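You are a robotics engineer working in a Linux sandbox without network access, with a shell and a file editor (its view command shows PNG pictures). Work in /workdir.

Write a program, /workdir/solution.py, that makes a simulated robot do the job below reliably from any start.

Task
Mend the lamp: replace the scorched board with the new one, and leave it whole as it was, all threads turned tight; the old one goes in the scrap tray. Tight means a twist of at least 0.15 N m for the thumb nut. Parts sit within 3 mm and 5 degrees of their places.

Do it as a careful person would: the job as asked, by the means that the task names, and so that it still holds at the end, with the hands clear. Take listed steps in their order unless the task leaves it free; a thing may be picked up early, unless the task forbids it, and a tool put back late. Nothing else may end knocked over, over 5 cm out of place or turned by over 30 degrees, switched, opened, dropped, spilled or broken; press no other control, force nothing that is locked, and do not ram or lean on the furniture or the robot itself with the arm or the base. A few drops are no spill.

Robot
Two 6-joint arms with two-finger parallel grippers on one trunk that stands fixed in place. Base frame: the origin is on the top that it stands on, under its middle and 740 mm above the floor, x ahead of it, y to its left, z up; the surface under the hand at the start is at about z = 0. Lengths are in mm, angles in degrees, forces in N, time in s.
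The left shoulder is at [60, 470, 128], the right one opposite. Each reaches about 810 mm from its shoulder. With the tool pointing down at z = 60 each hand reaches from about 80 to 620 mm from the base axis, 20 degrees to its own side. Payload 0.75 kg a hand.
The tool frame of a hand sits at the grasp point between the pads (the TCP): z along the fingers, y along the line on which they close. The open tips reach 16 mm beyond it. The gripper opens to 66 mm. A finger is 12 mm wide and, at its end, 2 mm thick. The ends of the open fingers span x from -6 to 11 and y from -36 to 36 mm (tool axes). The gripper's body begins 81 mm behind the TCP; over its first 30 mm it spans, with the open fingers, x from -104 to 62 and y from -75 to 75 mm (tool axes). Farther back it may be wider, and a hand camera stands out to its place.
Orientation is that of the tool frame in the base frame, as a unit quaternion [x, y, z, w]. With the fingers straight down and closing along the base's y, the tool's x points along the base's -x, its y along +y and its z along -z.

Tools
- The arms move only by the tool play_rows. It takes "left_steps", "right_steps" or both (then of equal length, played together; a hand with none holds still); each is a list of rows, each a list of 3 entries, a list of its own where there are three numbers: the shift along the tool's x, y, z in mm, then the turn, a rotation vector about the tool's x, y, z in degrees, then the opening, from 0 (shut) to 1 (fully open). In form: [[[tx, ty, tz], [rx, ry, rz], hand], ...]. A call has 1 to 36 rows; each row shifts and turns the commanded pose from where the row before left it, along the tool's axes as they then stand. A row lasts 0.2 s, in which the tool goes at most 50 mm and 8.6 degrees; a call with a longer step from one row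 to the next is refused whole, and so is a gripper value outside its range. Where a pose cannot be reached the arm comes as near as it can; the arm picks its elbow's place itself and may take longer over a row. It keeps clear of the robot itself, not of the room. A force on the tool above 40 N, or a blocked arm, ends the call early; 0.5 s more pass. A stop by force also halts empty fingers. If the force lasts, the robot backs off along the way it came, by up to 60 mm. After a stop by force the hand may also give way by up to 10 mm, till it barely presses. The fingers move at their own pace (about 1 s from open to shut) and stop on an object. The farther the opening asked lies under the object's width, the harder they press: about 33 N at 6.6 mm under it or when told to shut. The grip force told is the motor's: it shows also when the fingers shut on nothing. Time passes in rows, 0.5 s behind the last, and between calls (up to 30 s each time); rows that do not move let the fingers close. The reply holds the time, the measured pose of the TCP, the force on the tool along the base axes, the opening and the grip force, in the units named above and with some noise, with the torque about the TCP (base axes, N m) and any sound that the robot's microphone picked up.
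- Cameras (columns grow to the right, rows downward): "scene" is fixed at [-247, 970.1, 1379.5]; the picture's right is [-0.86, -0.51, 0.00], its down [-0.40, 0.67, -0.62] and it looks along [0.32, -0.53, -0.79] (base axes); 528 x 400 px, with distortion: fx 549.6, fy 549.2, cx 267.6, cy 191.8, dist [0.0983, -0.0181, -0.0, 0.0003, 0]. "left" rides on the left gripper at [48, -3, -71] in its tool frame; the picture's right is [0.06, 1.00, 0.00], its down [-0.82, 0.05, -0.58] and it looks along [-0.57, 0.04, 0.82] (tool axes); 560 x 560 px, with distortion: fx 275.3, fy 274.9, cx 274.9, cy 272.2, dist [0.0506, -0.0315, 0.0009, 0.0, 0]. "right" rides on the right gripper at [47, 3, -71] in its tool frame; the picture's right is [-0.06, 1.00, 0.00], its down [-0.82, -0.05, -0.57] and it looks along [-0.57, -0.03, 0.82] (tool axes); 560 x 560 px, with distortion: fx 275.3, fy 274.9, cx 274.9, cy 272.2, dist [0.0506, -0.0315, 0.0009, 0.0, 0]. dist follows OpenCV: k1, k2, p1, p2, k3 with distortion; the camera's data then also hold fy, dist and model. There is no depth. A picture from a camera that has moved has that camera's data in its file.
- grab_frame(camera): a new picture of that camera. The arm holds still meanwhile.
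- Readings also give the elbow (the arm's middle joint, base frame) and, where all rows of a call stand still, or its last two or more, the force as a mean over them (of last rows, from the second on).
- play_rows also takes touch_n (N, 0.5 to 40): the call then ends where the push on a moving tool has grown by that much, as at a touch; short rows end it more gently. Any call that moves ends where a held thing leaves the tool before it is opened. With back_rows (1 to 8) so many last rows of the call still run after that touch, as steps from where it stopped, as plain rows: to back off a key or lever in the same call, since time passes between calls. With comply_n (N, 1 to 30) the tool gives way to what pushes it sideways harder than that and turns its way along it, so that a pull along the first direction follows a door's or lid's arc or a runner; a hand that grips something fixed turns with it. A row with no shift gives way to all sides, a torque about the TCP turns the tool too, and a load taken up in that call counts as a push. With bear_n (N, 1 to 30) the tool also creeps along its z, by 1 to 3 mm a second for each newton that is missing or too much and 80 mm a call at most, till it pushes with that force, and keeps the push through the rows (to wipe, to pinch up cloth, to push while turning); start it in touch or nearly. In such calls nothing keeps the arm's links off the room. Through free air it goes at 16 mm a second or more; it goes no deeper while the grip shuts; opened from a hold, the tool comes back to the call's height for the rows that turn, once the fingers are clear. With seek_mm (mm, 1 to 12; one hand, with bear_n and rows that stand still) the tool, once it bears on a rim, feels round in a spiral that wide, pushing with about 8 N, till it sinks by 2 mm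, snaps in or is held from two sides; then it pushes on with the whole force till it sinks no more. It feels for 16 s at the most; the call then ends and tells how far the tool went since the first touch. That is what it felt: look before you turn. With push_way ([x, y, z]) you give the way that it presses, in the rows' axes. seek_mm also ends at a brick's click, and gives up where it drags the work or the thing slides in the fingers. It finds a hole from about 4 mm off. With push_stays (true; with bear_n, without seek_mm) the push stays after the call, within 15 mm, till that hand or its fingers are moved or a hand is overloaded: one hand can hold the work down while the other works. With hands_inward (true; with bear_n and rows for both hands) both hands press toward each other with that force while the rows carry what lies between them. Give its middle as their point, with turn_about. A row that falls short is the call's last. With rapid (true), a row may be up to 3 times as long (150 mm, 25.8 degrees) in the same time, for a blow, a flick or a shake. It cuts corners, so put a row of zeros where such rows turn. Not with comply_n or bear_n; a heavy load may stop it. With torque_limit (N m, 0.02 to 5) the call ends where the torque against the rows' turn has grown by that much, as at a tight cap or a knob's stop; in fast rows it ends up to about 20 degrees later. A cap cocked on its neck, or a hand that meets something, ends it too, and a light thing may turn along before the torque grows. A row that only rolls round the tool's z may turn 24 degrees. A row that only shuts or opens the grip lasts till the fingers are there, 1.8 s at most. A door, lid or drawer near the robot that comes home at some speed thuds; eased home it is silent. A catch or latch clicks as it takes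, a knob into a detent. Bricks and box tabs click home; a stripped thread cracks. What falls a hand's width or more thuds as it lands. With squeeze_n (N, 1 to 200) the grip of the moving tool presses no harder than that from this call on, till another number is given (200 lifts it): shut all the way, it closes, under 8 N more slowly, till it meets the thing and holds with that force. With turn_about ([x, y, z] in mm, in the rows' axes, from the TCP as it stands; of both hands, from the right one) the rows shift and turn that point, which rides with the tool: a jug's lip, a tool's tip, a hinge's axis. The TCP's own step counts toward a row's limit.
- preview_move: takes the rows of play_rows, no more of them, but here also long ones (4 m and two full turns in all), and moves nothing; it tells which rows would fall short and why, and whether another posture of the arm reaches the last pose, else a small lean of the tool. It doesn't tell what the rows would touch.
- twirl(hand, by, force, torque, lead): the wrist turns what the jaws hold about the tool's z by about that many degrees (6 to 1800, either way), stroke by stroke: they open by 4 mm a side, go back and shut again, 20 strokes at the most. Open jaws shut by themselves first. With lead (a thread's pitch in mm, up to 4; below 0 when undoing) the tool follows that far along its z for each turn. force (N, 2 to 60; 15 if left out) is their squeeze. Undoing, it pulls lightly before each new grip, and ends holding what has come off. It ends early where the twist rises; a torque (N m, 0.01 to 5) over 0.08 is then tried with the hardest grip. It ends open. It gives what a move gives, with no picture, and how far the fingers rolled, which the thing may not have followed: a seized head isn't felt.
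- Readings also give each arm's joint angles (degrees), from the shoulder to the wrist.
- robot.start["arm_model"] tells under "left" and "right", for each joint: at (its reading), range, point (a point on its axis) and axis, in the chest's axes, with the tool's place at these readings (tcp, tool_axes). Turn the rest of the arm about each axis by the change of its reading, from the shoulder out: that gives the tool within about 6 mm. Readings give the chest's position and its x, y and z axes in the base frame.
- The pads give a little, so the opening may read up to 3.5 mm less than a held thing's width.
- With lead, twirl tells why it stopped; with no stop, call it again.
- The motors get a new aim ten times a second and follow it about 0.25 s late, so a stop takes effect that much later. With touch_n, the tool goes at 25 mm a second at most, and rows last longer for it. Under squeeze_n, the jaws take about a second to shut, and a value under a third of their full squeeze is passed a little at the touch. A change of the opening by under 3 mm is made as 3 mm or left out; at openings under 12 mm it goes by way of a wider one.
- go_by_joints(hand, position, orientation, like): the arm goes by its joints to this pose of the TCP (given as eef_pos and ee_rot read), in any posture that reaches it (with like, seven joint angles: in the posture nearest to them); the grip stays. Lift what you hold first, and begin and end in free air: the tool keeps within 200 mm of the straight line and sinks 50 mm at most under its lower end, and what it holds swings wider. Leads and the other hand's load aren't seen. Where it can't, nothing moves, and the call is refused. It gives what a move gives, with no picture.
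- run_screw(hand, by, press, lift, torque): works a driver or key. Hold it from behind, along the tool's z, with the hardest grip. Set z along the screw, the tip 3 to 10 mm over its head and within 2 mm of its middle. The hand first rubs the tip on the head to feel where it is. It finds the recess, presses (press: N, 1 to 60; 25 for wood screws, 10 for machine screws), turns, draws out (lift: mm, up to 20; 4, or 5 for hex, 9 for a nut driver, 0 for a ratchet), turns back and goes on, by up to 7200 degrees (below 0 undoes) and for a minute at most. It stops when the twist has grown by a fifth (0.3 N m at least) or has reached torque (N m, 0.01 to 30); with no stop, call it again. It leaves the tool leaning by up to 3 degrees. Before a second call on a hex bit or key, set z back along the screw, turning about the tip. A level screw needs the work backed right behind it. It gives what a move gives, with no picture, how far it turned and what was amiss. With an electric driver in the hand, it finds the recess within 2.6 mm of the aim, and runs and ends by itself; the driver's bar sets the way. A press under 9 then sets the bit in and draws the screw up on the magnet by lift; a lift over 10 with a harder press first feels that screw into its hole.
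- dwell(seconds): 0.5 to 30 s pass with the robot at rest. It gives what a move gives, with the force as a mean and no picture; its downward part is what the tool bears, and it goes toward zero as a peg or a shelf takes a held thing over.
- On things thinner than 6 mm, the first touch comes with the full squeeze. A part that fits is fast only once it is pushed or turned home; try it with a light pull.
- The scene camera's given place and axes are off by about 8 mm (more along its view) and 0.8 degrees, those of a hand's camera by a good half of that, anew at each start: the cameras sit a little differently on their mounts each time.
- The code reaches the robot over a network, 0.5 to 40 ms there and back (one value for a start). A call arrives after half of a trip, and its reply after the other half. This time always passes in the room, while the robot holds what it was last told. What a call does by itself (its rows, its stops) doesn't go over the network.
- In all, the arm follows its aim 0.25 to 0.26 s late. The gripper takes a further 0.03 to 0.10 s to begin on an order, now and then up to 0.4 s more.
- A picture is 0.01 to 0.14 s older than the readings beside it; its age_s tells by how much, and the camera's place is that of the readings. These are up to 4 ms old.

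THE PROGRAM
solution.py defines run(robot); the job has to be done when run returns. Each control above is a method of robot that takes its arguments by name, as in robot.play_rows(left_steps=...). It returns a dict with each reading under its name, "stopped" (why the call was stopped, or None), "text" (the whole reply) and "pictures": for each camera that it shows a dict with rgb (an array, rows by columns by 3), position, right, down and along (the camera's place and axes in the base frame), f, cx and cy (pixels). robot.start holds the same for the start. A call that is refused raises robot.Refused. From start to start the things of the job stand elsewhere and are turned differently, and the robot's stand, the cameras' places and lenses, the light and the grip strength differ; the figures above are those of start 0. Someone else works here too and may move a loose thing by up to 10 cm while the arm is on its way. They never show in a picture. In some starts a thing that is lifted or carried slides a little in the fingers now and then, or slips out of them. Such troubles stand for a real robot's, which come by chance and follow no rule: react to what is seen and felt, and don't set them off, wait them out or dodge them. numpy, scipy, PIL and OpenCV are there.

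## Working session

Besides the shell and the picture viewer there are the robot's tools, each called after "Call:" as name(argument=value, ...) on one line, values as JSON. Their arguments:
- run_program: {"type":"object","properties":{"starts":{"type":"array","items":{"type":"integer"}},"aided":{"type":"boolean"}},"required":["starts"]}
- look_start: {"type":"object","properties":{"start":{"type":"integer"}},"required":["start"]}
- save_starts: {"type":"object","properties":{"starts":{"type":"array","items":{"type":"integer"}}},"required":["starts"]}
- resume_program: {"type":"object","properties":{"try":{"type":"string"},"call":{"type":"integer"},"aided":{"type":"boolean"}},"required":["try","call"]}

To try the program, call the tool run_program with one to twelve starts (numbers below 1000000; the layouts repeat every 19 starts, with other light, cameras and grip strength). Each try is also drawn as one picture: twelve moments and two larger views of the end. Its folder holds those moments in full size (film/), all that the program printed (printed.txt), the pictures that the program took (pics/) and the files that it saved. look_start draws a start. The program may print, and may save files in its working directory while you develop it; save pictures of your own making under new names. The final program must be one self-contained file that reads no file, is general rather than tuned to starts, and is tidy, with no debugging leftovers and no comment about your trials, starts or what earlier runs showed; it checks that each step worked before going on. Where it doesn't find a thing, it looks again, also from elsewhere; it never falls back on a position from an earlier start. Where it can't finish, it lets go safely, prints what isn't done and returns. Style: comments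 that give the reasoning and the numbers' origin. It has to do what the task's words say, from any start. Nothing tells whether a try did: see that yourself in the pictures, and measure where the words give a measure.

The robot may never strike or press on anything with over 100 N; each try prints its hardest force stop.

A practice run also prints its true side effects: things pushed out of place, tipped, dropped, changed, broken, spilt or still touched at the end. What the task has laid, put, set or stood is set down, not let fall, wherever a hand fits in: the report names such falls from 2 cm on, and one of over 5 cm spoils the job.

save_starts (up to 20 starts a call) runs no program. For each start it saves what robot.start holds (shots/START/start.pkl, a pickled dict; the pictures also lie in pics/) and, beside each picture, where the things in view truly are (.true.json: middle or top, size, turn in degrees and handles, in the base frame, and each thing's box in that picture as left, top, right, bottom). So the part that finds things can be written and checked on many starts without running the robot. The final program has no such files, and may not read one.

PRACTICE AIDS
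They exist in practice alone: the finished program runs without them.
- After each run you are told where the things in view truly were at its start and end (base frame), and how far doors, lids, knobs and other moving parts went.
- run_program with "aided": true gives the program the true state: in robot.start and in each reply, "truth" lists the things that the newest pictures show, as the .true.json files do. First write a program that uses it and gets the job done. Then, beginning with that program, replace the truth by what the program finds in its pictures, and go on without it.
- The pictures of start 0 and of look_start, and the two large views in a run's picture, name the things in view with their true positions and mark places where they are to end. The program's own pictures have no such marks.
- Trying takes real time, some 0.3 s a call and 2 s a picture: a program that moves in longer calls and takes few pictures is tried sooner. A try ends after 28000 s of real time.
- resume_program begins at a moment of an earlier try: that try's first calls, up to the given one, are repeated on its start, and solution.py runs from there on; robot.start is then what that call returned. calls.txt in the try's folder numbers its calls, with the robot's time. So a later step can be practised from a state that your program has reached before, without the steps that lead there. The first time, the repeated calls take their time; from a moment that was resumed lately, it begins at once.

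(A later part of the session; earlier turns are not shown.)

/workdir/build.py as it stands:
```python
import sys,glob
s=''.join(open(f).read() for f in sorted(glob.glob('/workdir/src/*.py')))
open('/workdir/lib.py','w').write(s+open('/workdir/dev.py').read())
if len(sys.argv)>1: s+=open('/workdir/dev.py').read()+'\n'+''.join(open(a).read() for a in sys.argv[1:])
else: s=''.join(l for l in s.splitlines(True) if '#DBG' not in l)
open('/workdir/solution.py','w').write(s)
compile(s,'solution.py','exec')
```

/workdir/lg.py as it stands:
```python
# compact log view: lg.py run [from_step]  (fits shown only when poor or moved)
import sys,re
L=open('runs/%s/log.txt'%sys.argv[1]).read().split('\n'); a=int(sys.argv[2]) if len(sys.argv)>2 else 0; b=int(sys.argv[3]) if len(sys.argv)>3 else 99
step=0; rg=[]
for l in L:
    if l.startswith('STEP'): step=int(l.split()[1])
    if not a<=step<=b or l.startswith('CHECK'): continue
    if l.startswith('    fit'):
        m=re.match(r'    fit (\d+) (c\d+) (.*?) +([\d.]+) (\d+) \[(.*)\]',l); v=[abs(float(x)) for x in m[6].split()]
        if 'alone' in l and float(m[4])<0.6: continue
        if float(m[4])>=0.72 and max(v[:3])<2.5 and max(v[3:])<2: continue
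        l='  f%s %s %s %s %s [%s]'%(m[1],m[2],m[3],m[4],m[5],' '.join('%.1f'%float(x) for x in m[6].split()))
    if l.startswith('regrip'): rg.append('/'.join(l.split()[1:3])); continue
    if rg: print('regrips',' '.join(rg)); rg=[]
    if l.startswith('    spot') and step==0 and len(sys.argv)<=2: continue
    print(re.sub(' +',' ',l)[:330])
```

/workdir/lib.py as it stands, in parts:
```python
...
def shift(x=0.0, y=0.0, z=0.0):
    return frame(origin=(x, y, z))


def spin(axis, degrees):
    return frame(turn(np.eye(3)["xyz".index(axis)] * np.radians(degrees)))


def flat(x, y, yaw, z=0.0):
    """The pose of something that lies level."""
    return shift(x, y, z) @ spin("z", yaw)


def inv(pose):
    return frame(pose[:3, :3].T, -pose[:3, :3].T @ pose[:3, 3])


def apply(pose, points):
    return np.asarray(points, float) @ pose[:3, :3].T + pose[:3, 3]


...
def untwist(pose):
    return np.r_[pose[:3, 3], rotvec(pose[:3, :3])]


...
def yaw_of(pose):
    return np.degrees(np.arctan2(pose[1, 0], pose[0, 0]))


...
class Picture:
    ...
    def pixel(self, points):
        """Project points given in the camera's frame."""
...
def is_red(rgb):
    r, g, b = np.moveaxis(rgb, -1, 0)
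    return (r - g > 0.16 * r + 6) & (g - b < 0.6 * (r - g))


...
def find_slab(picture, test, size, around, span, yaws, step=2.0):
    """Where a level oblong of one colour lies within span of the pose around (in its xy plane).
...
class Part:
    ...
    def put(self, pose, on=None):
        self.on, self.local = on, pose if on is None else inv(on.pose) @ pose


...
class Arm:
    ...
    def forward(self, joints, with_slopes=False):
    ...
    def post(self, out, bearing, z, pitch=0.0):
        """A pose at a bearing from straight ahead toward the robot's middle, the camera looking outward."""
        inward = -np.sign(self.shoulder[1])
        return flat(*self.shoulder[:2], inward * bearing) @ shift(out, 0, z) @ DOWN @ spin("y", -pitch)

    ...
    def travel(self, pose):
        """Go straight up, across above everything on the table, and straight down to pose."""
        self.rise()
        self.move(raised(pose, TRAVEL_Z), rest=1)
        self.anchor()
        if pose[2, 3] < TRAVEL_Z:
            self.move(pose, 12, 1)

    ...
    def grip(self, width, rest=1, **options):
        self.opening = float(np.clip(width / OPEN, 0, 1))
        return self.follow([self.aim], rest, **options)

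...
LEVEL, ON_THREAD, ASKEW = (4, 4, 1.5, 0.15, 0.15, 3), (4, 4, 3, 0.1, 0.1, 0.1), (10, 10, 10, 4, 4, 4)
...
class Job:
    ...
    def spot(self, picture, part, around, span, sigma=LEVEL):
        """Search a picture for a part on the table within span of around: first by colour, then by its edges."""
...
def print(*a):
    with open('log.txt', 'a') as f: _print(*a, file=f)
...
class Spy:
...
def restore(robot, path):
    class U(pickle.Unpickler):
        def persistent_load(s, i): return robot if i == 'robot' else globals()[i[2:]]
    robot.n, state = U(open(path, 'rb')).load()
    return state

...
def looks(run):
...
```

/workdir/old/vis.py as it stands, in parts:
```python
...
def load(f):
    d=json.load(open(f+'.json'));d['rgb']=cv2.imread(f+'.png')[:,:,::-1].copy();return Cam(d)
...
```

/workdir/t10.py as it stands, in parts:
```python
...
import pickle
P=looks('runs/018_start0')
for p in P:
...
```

```bash
cd /workdir && cat > x8.py <<'E'
import re
def run(robot):
    robot = Spy(robot)
    job = restore(robot, '/workdir/runs/022_start5/ck_6.pkl'); arm = job.left; arm.robot = robot
    for roll in (0, 90, -90):
      arm.travel(arm.post(300, 79, 200) @ spin('z', roll))
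      for op in (0.0, 0.64):
        arm.grip(op * 66)
        for z in (18,):
          out = []
          for lean in (0, 15, 30, 45, 55):
            P = [arm.post(r, 79, zz, -lean) @ spin('z', roll) for r, zz in ((300, 100), (250, z), (60, z))]
            rows = []; at = arm.forward(arm.command)
            for p in P:
                st = untwist(inv(at) @ p); at = p
                rows.append([st[:3].tolist(), np.degrees(st[3:]).tolist(), op])
            t = robot._r.preview_move(left_steps=rows)['text']
            m = re.findall(r'row (\d): ([^;]*); short by ([\d.]+) mm and ([\d.]+)', t)
            out.append((lean, [(a, b[:22], 60 + float(c), d) for a, b, c, d in m]))
          print(roll, op, z, out)
E
python3 build.py x8.py
```

```text
(no output)
```

Call:
resume_program(try="022_start5", call=314, aided=true)

```text
start 5: the program ran to its end; ended at 444 s after 43 calls; force stops 0; side effects: none; picture: runs/024_start5/film.png
truly, at the start (base frame, mm): lamp case middle [372.0, 190.0, 33.0], turned -97.0 degrees; new board middle [78.0, 339.0, 6.0], turned -169.0 degrees; lamp reflector middle [372.0, 190.0, 41.0], turned -97.0 degrees; lamp lens middle [372.0, 190.0, 57.0], turned -97.0 degrees; thumb nut middle [384.0, 292.0, 63.0], turned -97.0 degrees; thumb nut middle [360.0, 87.0, 63.0], turned -97.0 degrees; scrap tray top [182.0, 116.0, 4.0], turned 99.0 degrees; scrap tray middle [182.0, 116.0, 14.0], turned 99.0 degrees
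truly, at the end (base frame, mm): lamp case middle [371.0, 190.0, 33.0], turned -96.0 degrees; new board middle [78.0, 339.0, 6.0], turned -169.0 degrees; lamp reflector middle [593.0, 507.0, 9.0], turned -81.0 degrees; lamp lens middle [413.0, 478.0, 8.0], turned -36.0 degrees; thumb nut middle [373.0, 389.0, 8.0], turned -7.0 degrees; scorched board middle [181.0, 117.0, 10.0], turned -81.0 degrees; scrap tray top [182.0, 116.0, 4.0], turned 99.0 degrees; scrap tray middle [182.0, 116.0, 14.0], turned 99.0 degrees
```

```bash
cd /workdir && cat runs/024_start5/log.txt | sed "s/the arm would meet the/body/g; s/'//g"
```

```text
0 0.0 18 [(0, [(3, body, 156.0, 0.0)]), (15, [(3, body, 122.0, 0.0)]), (30, [(3, body, 112.0, 0.0)]), (45, [(3, body, 110.0, 0.0)]), (55, [(3, body, 108.0, 0.0)])]
0 0.64 18 [(0, [(3, body, 156.0, 0.0)]), (15, [(3, body, 120.0, 0.0)]), (30, [(3, body, 113.0, 0.0)]), (45, [(3, body, 112.0, 0.0)]), (55, [(3, body, 110.0, 0.0)])]
90 0.0 18 [(0, [(3, body, 181.0, 0.0)]), (15, [(3, body, 120.0, 0.0)]), (30, [(3, body, 112.0, 0.0)]), (45, [(3, body, 107.0, 0.0)]), (55, [(3, body, 105.0, 0.0)])]
90 0.64 18 [(0, [(3, body, 181.0, 0.0)]), (15, [(3, body, 142.0, 0.0)]), (30, [(3, body, 131.0, 0.0)]), (45, [(3, body, 129.0, 0.0)]), (55, [(3, body, 126.0, 0.0)])]
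-90 0.0 18 [(0, [(3, body, 180.0, 0.0)]), (15, [(3, body, 120.0, 0.0)]), (30, [(3, body, 112.0, 0.0)]), (45, [(3, body, 108.0, 0.0)]), (55, [(3, body, 107.0, 0.0)])]
-90 0.64 18 [(0, [(3, body, 180.0, 0.0)]), (15, [(3, body, 142.0, 0.0)]), (30, [(3, body, 131.0, 0.0)]), (45, [(3, body, 130.0, 0.0)]), (55, [(3, body, 128.0, 0.0)])]
```

```bash
cd /workdir
python3 - <<'E'
from lib import *
for s in (1,2,3,4,5,6,7,8,9,10,11,12):
    run='runs/022_start%d'%s; seen={}
    with open(run+'/looks.pkl','rb') as f:
        while True:
            try: k,side,pose,hand,width,joints,tr=pickle.load(f)
            except EOFError: break
            for t in tr or []:
                if 'centre' in t and t['name']!='thumb nut':
                    c=np.array(t['centre']); n=t['name']
                    if n in seen and np.linalg.norm(c-seen[n][0])>12 and min(np.hypot(*(c[:2]-hand[:2,3])),np.hypot(*(seen[n][0][:2]-seen[n][1][:2,3])))>25 and n in('new board','scrap tray','lamp case','leaflet'):
                        print(s,k,n,seen[n][0],'->',c)
                    seen[n]=(c,hand)
E
python3 lg.py 022_start7 1 1 | grep -v "spot.*tray" | head -12; python3 lg.py 022_start7 11 11 | head; grep -B12 "fit 255 " runs/022_start4/log.txt | grep regrip
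```

```text
7 72 lamp case [430. -37.  33.] -> [383.  31.  33.]
7 771 lamp case [375.  43.  33.] -> [403. -44.  33.]
7 771 new board [375.  43.  38.] -> [403. -44.  38.]
12 394 new board [223. 398.   6.] -> [274. 403.   6.]
12 397 new board [274. 403.   6.] -> [296. 405.   6.]
STEP 1 take off the first nut call 31 t 49
slide right 45 [ 429.33 -33.09 0. -0. -0. -124.59] [ 349.33 56.91 0. -0. -0. -134.59]
cal right 5 [-0. -0.26 0.03 1.12 -1.2 -2.4 -0.01 -0.01 0.01 -0.1 -0.06 -0.05 5.62 -8.45 2.22] 3.1
 f82 c64 lamp case 0.99 393 [-0.9 3.8 -0.1 0.2 -0.1 0.3]
 f83 c64 lamp case alone 0.67 95 [0.0 0.1 -0.0 -0.0 0.0 0.0]
 spot 89 c72 lamp case 0.98 320 [381.73 34.08 -0.52] -147.0 0.5 0.33s
 spot 95 c74 lamp case 0.97 236 [382.18 34.6 -0.2 ] -146.9 0.1 0.32s
 spot 101 c76 lamp case 0.99 243 [381.88 34.66 -0.66] -147.0 0.2 0.32s
 spot 107 c78 lamp case 0.99 243 [381.62 35.32 -0.33] -147.0 0.5 0.32s
 spot 113 c80 lamp case 0.98 231 [382.08 34.95 0.08] -146.9 0.3 0.33s
cal left 5 [ 0. -0.29 0.25 -1.26 1.02 -1.22 0. -0.01 0.02 -0.07 0.07 -0.05 -0.07 0. -0.28] 20.3
slide left 0 [ 382.15 34.99 0. -0. -0. -147.18] [ 362.15 54.99 0. -0. -0. -147.18]
STEP 11 slide the lamp back to its place call 744 t 1006
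 f314 c750 lamp case 0.98 265 [0.7 -5.4 -0.3 -0.0 0.0 -2.6]
 f317 c762 lamp case alone 0.67 97 [-0.0 0.1 -0.0 -0.0 0.0 0.0]
regrip 61.1 20.4 [-0.16  0.73 -0.19]
regrip 59.9 20.2 [-0.01  0.22 -0.67]
regrip 59.2 19.2 [-0.2   0.47 -1.23]
regrip 58.2 19.0 [ 0.11 -0.79  2.47]
```

```bash
cd /workdir && sed -n '/^STEP 6/,/^STEP 7/p' runs/022_start12/log.txt | cut -c1-120 | head -14; sed -n '/^39[0-9] /p' runs/022_start12/calls.txt | tr '\n' ';'; echo; grep -B8 "fit 255 " runs/022_start4/log.txt | cut -c1-110;  sed -n '/^6[23][0-9] /p' runs/022_start4/calls.txt | tr '\n' ';'; python3 - <<'E'
from lib import *
for p in looks('runs/022_start4'):
    if 615<p.n<652: print(p.n,p.hand[:3,3].round(1),p.joints.round(1),[(t['centre'],t['yaw']) for t in p.truth if t['name']=='lamp case' and 'centre' in t])
for p in looks('runs/022_start7'):
    if 60<p.n<73 or p.n>744: print(p.n,p.side,p.hand[:3,3].round(1),round(yaw_of(p.hand)),[(t['centre'],t['yaw']) for t in p.truth if t['name']=='lamp case' and 'centre' in t])
E
```

```text
STEP 6 fit the new board call 389 t 518
CHECKPOINT 6 call 389 t 518.0
    fit 185 c394 new board  0.02 8 [-1.06 -0.45  0.13 -0.    0.    0.26] 0.02s
    spot 188 c397 new board 0.99 250 [299.81 398.72  -0.46] 111.1 0.0 0.14s
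    fit 189 c401 new board  0.99 215 [ 0.12 -0.67  0.42 -0.    0.    0.09] 0.02s
    fit 190 c403 new board  0.91 182 [ 0.2  -0.12  0.08 -0.02  0.04  0.02] 0.01s
    fit 191 c406 new board  0.97 172 [ 0.19 -0.12  0.28 -0.04 -0.07  0.22] 0.01s
    fit 192 c411 lamp case  0.97 69 [-0.3   0.64  0.27  0.01  0.07 -0.04] 0.02s
    fit 193 c411 lamp case alone 0.97 71 [-0.02 -0.02  0.    0.01  0.03  0.01] 0.01s
    fit 194 c412 new board  0.98 174 [ 0.09 -0.04 -2.3   0.03 -0.58 -0.09] 0.01s
    fit 195 c416 new board  0.91 166 [ 0.   -0.    0.02 -0.06  0.   -0.03] 0.01s
    fit 196 c416 lamp case  0.87 49 [-0.78 -0.11 -0.09  0.02  0.07  0.11] 0.01s
    fit 197 c416 lamp case alone 0.87 49 [0.04 0.   0.   0.01 0.02 0.  ] 0.01s
    fit 198 c428 new board  0.95 167 [ 0.13 -0.06  0.27 -0.12 -0.28  0.  ] 0.01s
390 519.3 s play_rows;391 521.8 s play_rows;392 522.5 s go_by_joints;393 524.2 s play_rows;394 524.2 s grab_frame;395 525.8 s play_rows;396 527.9 s play_rows;397 527.9 s grab_frame;398 530.4 s play_rows;399 531.1 s go_by_joints;
    fit 251 c616 second nut  0.96 44 [ 0.72  0.12  0.04  0.   -0.    0.  ] 0.01s
regrip 61.1 20.4 [-0.16  0.73 -0.19]
    fit 252 c622 second nut  0.96 44 [ 0.12  0.64 -1.15  0.    0.    0.  ] 0.01s
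regrip 59.9 20.2 [-0.01  0.22 -0.67]
    fit 253 c628 second nut  0.96 44 [ 0.29  0.06 -0.68  0.    0.    0.  ] 0.01s
regrip 59.2 19.2 [-0.2   0.47 -1.23]
    fit 254 c633 second nut  0.96 44 [-0.03  1.52 -0.99 -0.    0.    0.  ] 0.01s
regrip 58.2 19.0 [ 0.11 -0.79  2.47]
    fit 255 c641 second nut  0.1 5 [ 0.02  1.72  0.46 -0.   -0.   -0.  ] 0.01s
620 807.4 s play_rows;621 810.8 s play_rows;622 810.8 s grab_frame;623 811.7 s play_rows;624 812.7 s play_rows;625 816.6 s play_rows;626 817.8 s play_rows;627 821.1 s play_rows;628 821.1 s grab_frame;629 822.1 s play_rows;630 825.5 s play_rows;631 826.6 s play_rows;632 829.9 s play_rows;633 830.0 s grab_frame;634 830.9 s play_rows;635 831.9 s play_rows;636 832.8 s play_rows;637 833.8 s play_rows;638 837.1 s play_rows;639 838.2 s play_rows;616 [360.6  55.8  79.4] [ 54.1  34.3  67.7   3.2  77.2 159.7] [([334.0, 148.0, 33.0], -78.0)]
622 [359.8  55.7  78.5] [ 54.2  34.2  68.    3.1  77.  159.7] [([334.0, 148.0, 33.0], -78.0)]
628 [359.4  55.7  78.4] [ 54.2  34.2  68.1   3.2  76.9 159.6] [([334.0, 148.0, 33.0], -78.0)]
633 [358.9  54.9  78.6] [ 54.3  34.2  68.    3.2  76.9 159.6] [([333.0, 148.0, 33.0], -79.0)]
641 [356.7  56.9  74.8] [ 54.3  34.1  68.9   3.4  76.6 159.8] [([331.0, 149.0, 33.0], -80.0)]
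650 [357.7  56.3 126.2] [54.3 32.3 62.1  3.2 85.  -5. ] [([331.0, 149.0, 33.0], -80.0)]
64 right [404.1 -70.8 109.6] -125 [([430.0, -37.0, 33.0], -125.0)]
72 left [337.1  99.9 209.7] 127 [([383.0, 31.0, 33.0], -147.0)]
750 left [364.   59.3 111.4] -146 [([360.0, 61.0, 33.0], -149.0)]
762 right [335.8  22.9 109.7] -150 [([375.0, 43.0, 33.0], -150.0)]
771 left [349.3  39.6 173.8] 124 [([403.0, -44.0, 33.0], -131.0)]
```

```bash
cd /workdir && cat > t14.py <<'E'
from lib import *
import sys
class R: pass
bad=[]
for run in ['018_start0']+['022_start%d'%s for s in (6,8,9)]:
    job=restore(R(),'runs/'+run+'/ck_0.pkl')
    for p in looks('runs/'+run):
        if 21<p.n<62 and p.side=='left' and p.width>60 and p.hand[2,3]>140 and p.hand[2,3]<260:
            t=[t for t in p.truth if t['name']=='lamp case' and 'centre' in t]
            if not t: continue
            t=t[0]; T=flat(*t['centre'][:2],t['yaw']); job.case.put(T)
            f=job.spot(p,job.case,T,130,ASKEW)
            if f.share<0.8:
                g,sc=find_slab(p,is_red,(230,52),shift(*T[:2,3],61),130,range(0,180,5),4)
                print(run,p.n,round(f.share,2),'slab',(untwist(inv(T)@g)*D)[[0,1,5]],round(sc,2),'fit',untwist(inv(T)@f.pose)*D)
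                im=p.rgb[:,:,::-1].copy(); im[is_red(p.smooth)]//=2
                c=p.pixel(apply(inv(p.pose)@g,[[-115,-26,0],[115,-26,0],[115,26,0],[-115,26,0]])); cv2.polylines(im,[c.astype(np.int32)],True,(0,255,0))
                bad.append(im[:400])
cv2.imwrite('v/a.png',np.hstack([cv2.resize(b,None,fx=.6,fy=.6) for b in bad[:4]]))
E
python3 build.py; python3 t14.py
```

```text
018_start0 27 0.63 slab [ -9.56   2.56 175.01] 0.49 fit [ -2.41   2.78  -0.65   2.98  -0.57 178.07]
022_start6 29 0.28 slab [   1.43   -4.89 -180.01] 0.57 fit [ 4.79  1.47  1.66  0.84 -0.5  -1.51]
022_start6 31 0.39 slab [ -6.89  -1.61 175.01] 0.65 fit [  1.52  -0.9   -1.27   2.51  -1.13 177.02]
022_start6 59 0.3 slab [   1.43   -4.89 -180.01] 0.58 fit [   2.84    2.46    2.89   -3.62    4.14 -179.79]
022_start8 31 0.35 slab [-33.24  12.38 175.01] 0.61 fit [-19.1   14.83  -3.14   3.97  -5.85 177.  ]
022_start8 61 0.34 slab [-33.24  12.38 175.01] 0.61 fit [-18.91  14.77  -3.31   3.94  -5.97 176.95]
```

View /workdir/v/a.png

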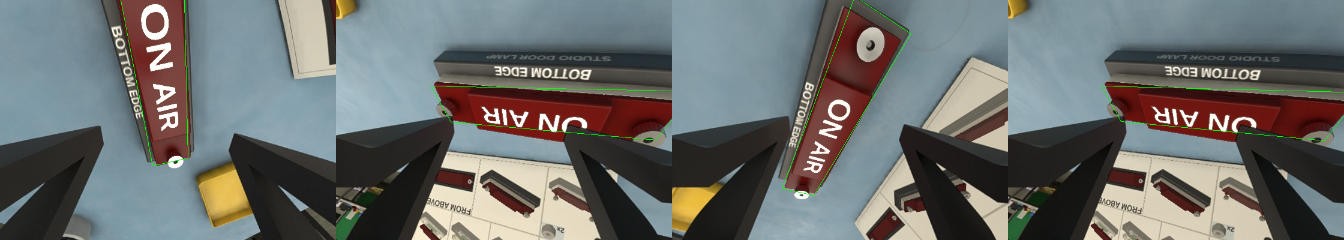

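```bash
cd /workdir; wc -l src/*.py; cat src/a_base.py src/b_vision.py
```

```text
   95 src/a_base.py
  225 src/b_vision.py
  128 src/c_parts.py
  274 src/d_arm.py
   72 src/e_table.py
  510 src/f_job.py
 1304 total
import itertools

import cv2
import numpy as np
from scipy.optimize import least_squares
from scipy.spatial.transform import Rotation


class Mishap(Exception):
    """A step did not work; it may be tried again."""


# ---------------------------------------------------------------- geometry

def turn(vector):
    return cv2.Rodrigues(np.array(vector, float))[0]


def rotvec(matrix):
    return Rotation.from_matrix(matrix).as_rotvec()


def frame(rotation=np.eye(3), origin=(0, 0, 0)):
    pose = np.eye(4)
    pose[:3, :3] = rotation
    pose[:3, 3] = origin
    return pose


def shift(x=0.0, y=0.0, z=0.0):
    return frame(origin=(x, y, z))


def spin(axis, degrees):
    return frame(turn(np.eye(3)["xyz".index(axis)] * np.radians(degrees)))


def flat(x, y, yaw, z=0.0):
    """The pose of something that lies level."""
    return shift(x, y, z) @ spin("z", yaw)


def inv(pose):
    return frame(pose[:3, :3].T, -pose[:3, :3].T @ pose[:3, 3])


def apply(pose, points):
    return np.asarray(points, float) @ pose[:3, :3].T + pose[:3, 3]


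def twist(six):
    return frame(turn(six[3:]), six[:3])


def untwist(pose):
    return np.r_[pose[:3, 3], rotvec(pose[:3, :3])]


def unit(v):
    return v / np.maximum(np.linalg.norm(v, axis=-1, keepdims=True), 1e-12)


def yaw_of(pose):
    return np.degrees(np.arctan2(pose[1, 0], pose[0, 0]))


def tilt_of(pose):
    return np.degrees(np.arccos(min(1.0, abs(pose[2, 2]))))


def levelled(pose, z):
    return flat(pose[0, 3], pose[1, 3], yaw_of(pose), z)


def raised(pose, z):
    """The same pose, lifted to z if it lies lower."""
    return shift(z=max(0.0, z - pose[2, 3])) @ pose


def wrap(degrees, period=360.0):
    return (degrees + period / 2) % period - period / 2


def gap(goal, pose):
    """What is missing from pose to goal, along and about the base's axes (mm, radians)."""
    return np.r_[goal[:3, 3] - pose[:3, 3], rotvec(goal[:3, :3] @ pose[:3, :3].T)]


def apart(a, b):
    """Distance of two poses, seen from above."""
    return float(np.hypot(*(a[:2, 3] - b[:2, 3])))


# Fingers straight down; the camera then looks along the +x of the frame that this is put on.
DOWN = spin("y", 180)


# ---------------------------------------------------------------- pictures

class Picture:
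    """One camera picture, its lens and (as .pose) where the camera is believed to be."""

    def __init__(self, data):
        axes = np.array([data["right"], data["down"], data["along"]], float).T
        self.pose = frame(Rotation.from_matrix(axes).as_matrix(), data["position"])
        self.focal = np.array([data["f"], data.get("fy", data["f"])], float)
        self.centre = np.array([data["cx"], data["cy"]], float)
        self.dist = np.array(data.get("dist", np.zeros(5)), float)
        self.rgb = np.asarray(data["rgb"])
        self.smooth = cv2.GaussianBlur(self.rgb.astype(np.float32), (0, 0), 0.7)
        self.size = np.array(self.rgb.shape[1::-1])
        self.hidden = np.zeros(self.rgb.shape[:2], np.uint8)

    def pixel(self, points):
        """Project points given in the camera's frame."""
        depth = np.maximum(points[..., 2], 1e-3)
        x, y = points[..., 0] / depth, points[..., 1] / depth
        k1, k2, p1, p2, k3 = self.dist
        r2 = np.minimum(x * x + y * y, 2.2)  # beyond the picture's corner the polynomial folds back
        gain = 1 + r2 * (k1 + r2 * (k2 + r2 * k3))
        bent = [x * gain + 2 * p1 * x * y + p2 * (r2 + 2 * x * x),
                y * gain + p1 * (r2 + 2 * y * y) + 2 * p2 * x * y]
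        return np.stack(bent, -1) * self.focal + self.centre

    def shows(self, points):
        """Pixels of points in the camera's frame, and whether each is in the picture and not behind a finger."""
        pixels = self.pixel(points)
        ok = (points[..., 2] > 15) & (pixels > 3).all(-1) & (pixels < self.size - 4).all(-1)
        whole = np.clip(np.round(pixels), 0, self.size - 1).astype(int)
        return pixels, ok & (self.hidden[whole[..., 1], whole[..., 0]] == 0)

    def sample(self, pixels, image=None):
        pixels = np.clip(pixels, -9, 9999).astype(np.float32)
        return cv2.remap(self.smooth if image is None else image, pixels[..., 0], pixels[..., 1],
                         cv2.INTER_LINEAR, borderMode=cv2.BORDER_REPLICATE)


# An edge is a row of 12 numbers: point, tangent, outward direction, and the way in RGB
# in which the inside differs from the outside (zeros: any way).
RED, YELLOW, PALE = (1, -0.5, -0.5), (0.5, 0.2, -0.7), (-0.3, 0.6, 0.6)
DARK, BRIGHT, ANY = (-0.3, -0.3, -0.5), (0.5, 0.3, 0.2), (0, 0, 0)


def edge_rows(points, tangent, outward, sense):
    return np.hstack([points] + [np.broadcast_to(v, points.shape) for v in (tangent, outward, sense)])


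def line(start, end, outward, sense, pitch=3.0):
    start, end = np.array(start, float), np.array(end, float)
    count = max(2, int(np.linalg.norm(end - start) / pitch))
    points = start + (end - start) * ((np.arange(count) + 0.5) / count)[:, None]
    return edge_rows(points, unit(end - start), outward, sense)


def ring(centre, radius, sense, count=20):
    angle = (np.arange(count) + 0.5) * 2 * np.pi / count
    outward = np.c_[np.cos(angle), np.sin(angle), 0 * angle]
    return edge_rows(np.array(centre) + radius * outward, np.cross([0, 0, 1], outward), outward, sense)


def outline(box, eye, sense, rounding=0.0, pitch=3.0):
    """The silhouette of a box (centre, half sizes) with rounded edges, as seen from eye."""
    centre, core = np.array(box[0], float), np.array(box[1], float) - rounding
    rows = [np.zeros((0, 12))]
    for a in range(3):
        along, b, c = np.eye(3)[a], (a + 1) % 3, (a + 2) % 3
        for side_b, side_c in ((-1, -1), (-1, 1), (1, -1), (1, 1)):
            middle = centre + np.eye(3)[b] * side_b * core[b] + np.eye(3)[c] * side_c * core[c]
            sight = (eye - middle) * (1 - along)
            lean = min(1.0, rounding / np.linalg.norm(sight))
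            for hand in (-1, 1):
                outward = hand * np.cross(along, unit(sight)) * np.sqrt(1 - lean ** 2) + unit(sight) * lean
                if outward[b] * side_b > 0 and outward[c] * side_c > 0:
                    at = middle + rounding * outward
                    rows.append(line(at - along * core[a], at + along * core[a], outward, sense, pitch))
    return np.vstack(rows)


def crosses(eye, points, box, margin=0.0, beyond=False):
    """Whether the sight lines to points meet a box on their way (or, with beyond, anywhere)."""
    sight = points - eye
    sight = np.where(abs(sight) < 1e-9, 1e-9, sight)
    half = np.array(box[1]) + margin
    near, far = (box[0] - half - eye) / sight, (box[0] + half - eye) / sight
    enter, leave = np.minimum(near, far).max(1), np.maximum(near, far).min(1)
    return (enter < leave) & (leave > 0) & (beyond | (enter < 1))


def measure_edges(picture, pose, edges, reach):
    """Look across each visible model edge, reach pixels to either side, for the colour step that suits it.

    Returns those edges, the pixels found, the normals in the picture and a weight from 0 to 1."""
    pixels, ok = picture.shows(apply(pose, edges[:, :3]))
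    edges, pixels = edges[ok], pixels[ok]
    if len(edges) == 0:
        return edges, pixels, pixels, np.zeros(0)
    tangent = unit(picture.pixel(apply(pose, edges[:, :3] + 0.1 * edges[:, 3:6])) - pixels)
    normal = tangent[:, ::-1] * [1, -1]
    outward = picture.pixel(apply(pose, edges[:, :3] + 0.1 * edges[:, 6:9])) - pixels
    normal *= np.where((outward * normal).sum(1) < 0, -1, 1)[:, None]
    steps = np.arange(-reach - 1, reach + 1.01, 0.5)
    across = pixels[:, None] + steps[None, :, None] * normal[:, None]
    profile = sum(picture.sample(across + k * tangent[:, None]) for k in (-1.2, 0, 1.2)) / 3
    slope, steps = profile[:, :-2] - profile[:, 2:], steps[1:-1]
    sense = edges[:, 9:12]
    score = np.where(sense.any(1)[:, None], np.einsum("nmc,nc->nm", slope, sense),
                     np.linalg.norm(slope, axis=2) / np.sqrt(3))
    peak = np.zeros(score.shape, bool)
    peak[:, 1:-1] = (score[:, 1:-1] >= score[:, :-2]) & (score[:, 1:-1] > score[:, 2:])
    merit = np.sqrt(np.maximum(score, 0)) * np.exp(-0.5 * (steps / (0.8 * reach)) ** 2)
    best = np.clip(np.argmax(np.where(peak, merit, -1), 1), 1, len(steps) - 2)
    each = np.arange(len(edges))
    left, top, right = score[each, best - 1], score[each, best], score[each, best + 1]
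    offset = steps[best] + 0.25 * np.clip((left - right) / np.minimum(left - 2 * top + right, -1e-6), -1, 1)
    # Grain makes steps of about 2 grey levels per pixel; from 12 on an edge counts fully.
    weight = np.where(peak[each, best], np.clip((top - 2) / 10, 0, 1), 0)
    return edges, pixels + offset[:, None] * normal, normal, weight


GOOD = 0.6  # a fit is believed from this share on; true ones reach 0.8 to 1


class Fit:
    """A fitted pose, the share of its edges that the pictures bear out, and how firmly they pin it."""

    def __init__(self, pose, share=0.0, count=0, firmness=np.zeros((6, 6))):
        self.pose, self.share, self.count, self.firmness = pose, share, count, firmness


def fit_pose(sights, guess, sigma, reaches=(10, 6, 3, 2, 2), start=None):
    """Lay a body's model edges on those in pictures.

    sights: (picture, the camera's pose, edges as a function of the eye in the body's frame).
    sigma says how far the body may lie off the guess: mm along and degrees about its own axes."""
    prior = np.diag(1 / (np.array(sigma, float) * np.r_[1, 1, 1, [np.pi / 180] * 3]) ** 2)
    pose = guess if start is None else start
    for reach in reaches:
        found = []
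        for picture, camera, edges in sights:
            seen = inv(camera) @ pose
            found.append(measure_edges(picture, seen, edges(inv(seen)[:3, 3]), reach))
        weight = np.concatenate([f[3] for f in found])
        if len(weight) < 8:
            return Fit(pose)

        def misses(at):
            return np.concatenate([((pixels - picture.pixel(apply(inv(camera) @ at, rows[:, :3]))) * normal).sum(1)
                                   for (picture, camera, _), (rows, pixels, normal, _) in zip(sights, found)])

        miss = misses(pose)
        slopes = np.stack([(miss - misses(pose @ twist(np.eye(6)[k] * step))) / step
                           for k, step in enumerate([1e-2] * 3 + [1e-4] * 3)], 1)
        for round_ in range(4):
            scale = max(0.5, reach / (2 + round_))
            trust = weight / (1 + (miss / scale) ** 2) ** 2 / (2 * scale) ** 2
            firmness = slopes.T @ (slopes * trust[:, None])
            pull = slopes.T @ (trust * miss) + prior @ untwist(inv(pose) @ guess)
            pose = pose @ twist(np.linalg.solve(firmness + prior, pull))
            miss = misses(pose)
    # A long part still matches most of its edges when it is off lengthwise, so x and y are judged apart.
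    good = (abs(miss) < 1) & (weight > 0.25)
    bearing = 1 - np.vstack([f[0] for f in found])[:, 3:5] ** 2
    return Fit(pose, float((good @ bearing / (bearing.sum(0) + 1)).min()), int(good.sum()), firmness)


def from_above(picture, pose, half, step):
    """The picture as it lies on the xy plane of pose: colours, where they are known, and the points."""
    x, y = np.meshgrid(np.arange(-half[0], half[0] + step / 2, step), np.arange(-half[1], half[1] + step / 2, step))
    points = apply(pose, np.stack([x, y, 0 * x], -1))
    pixels, known = picture.shows(apply(inv(picture.pose), points))
    return picture.sample(pixels), known, points


def is_red(rgb):
    r, g, b = np.moveaxis(rgb, -1, 0)
    return (r - g > 0.16 * r + 6) & (g - b < 0.6 * (r - g))


def is_green(rgb):
    r, g, b = np.moveaxis(rgb, -1, 0)
    return (g - r > 0.1 * g + 3) & (g - b > 0.1 * g + 3)


def is_table(rgb):
    r, g, b = np.moveaxis(rgb, -1, 0)
    return (b - r > 0.14 * b + 2) & (g - r > 0.3 * (b - r)) & (b > 45)


def is_other(rgb):
    return ~is_table(rgb)


def is_yellow(rgb):
    r, g, b = np.moveaxis(rgb, -1, 0)
    return (g - b > 0.3 * r + 6) & (r > g)


def find_slab(picture, test, size, around, span, yaws, step=2.0):
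    """Where a level oblong of one colour lies within span of the pose around (in its xy plane).

    Returns the pose and a score: 1 where all of it is seen in that colour and none of its surroundings."""
    reach = span + size[0] / 2 + 12
    rgb, known, points = from_above(picture, around, (reach, reach), step)
    votes = np.where(known, np.where(test(rgb), 1.0, -1.0), 0.0).astype(np.float32)
    radius = int(np.hypot(size[0] + 24, size[1] + 24) / 2 / step)
    x, y = np.meshgrid(*[np.arange(-radius, radius + 1) * step] * 2)
    near = np.linalg.norm(points[..., :2] - around[:2, 3], axis=-1) <= span
    coloured, other = np.maximum(votes, 0), np.maximum(-votes, 0)
    best = (around, -1.0)
    for yaw in yaws:
        c, s = np.cos(np.radians(yaw)), np.sin(np.radians(yaw))
        out = np.maximum(abs(c * x + s * y) - size[0] / 2, abs(c * y - s * x) - size[1] / 2)
        inside, rim = (out <= 0).astype(np.float32), ((out > 0) & (out < 12)).astype(np.float32)
        score = (cv2.filter2D(coloured, -1, inside - rim, borderType=cv2.BORDER_CONSTANT)
                 - 0.5 * cv2.filter2D(other, -1, inside, borderType=cv2.BORDER_CONSTANT)) / inside.sum()
        score[~near] = -1
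        at = np.unravel_index(np.argmax(score), score.shape)
        if score[at] > best[1]:
            best = (frame(around[:3, :3], points[at]) @ spin("z", yaw), float(score[at]))
    return best
```

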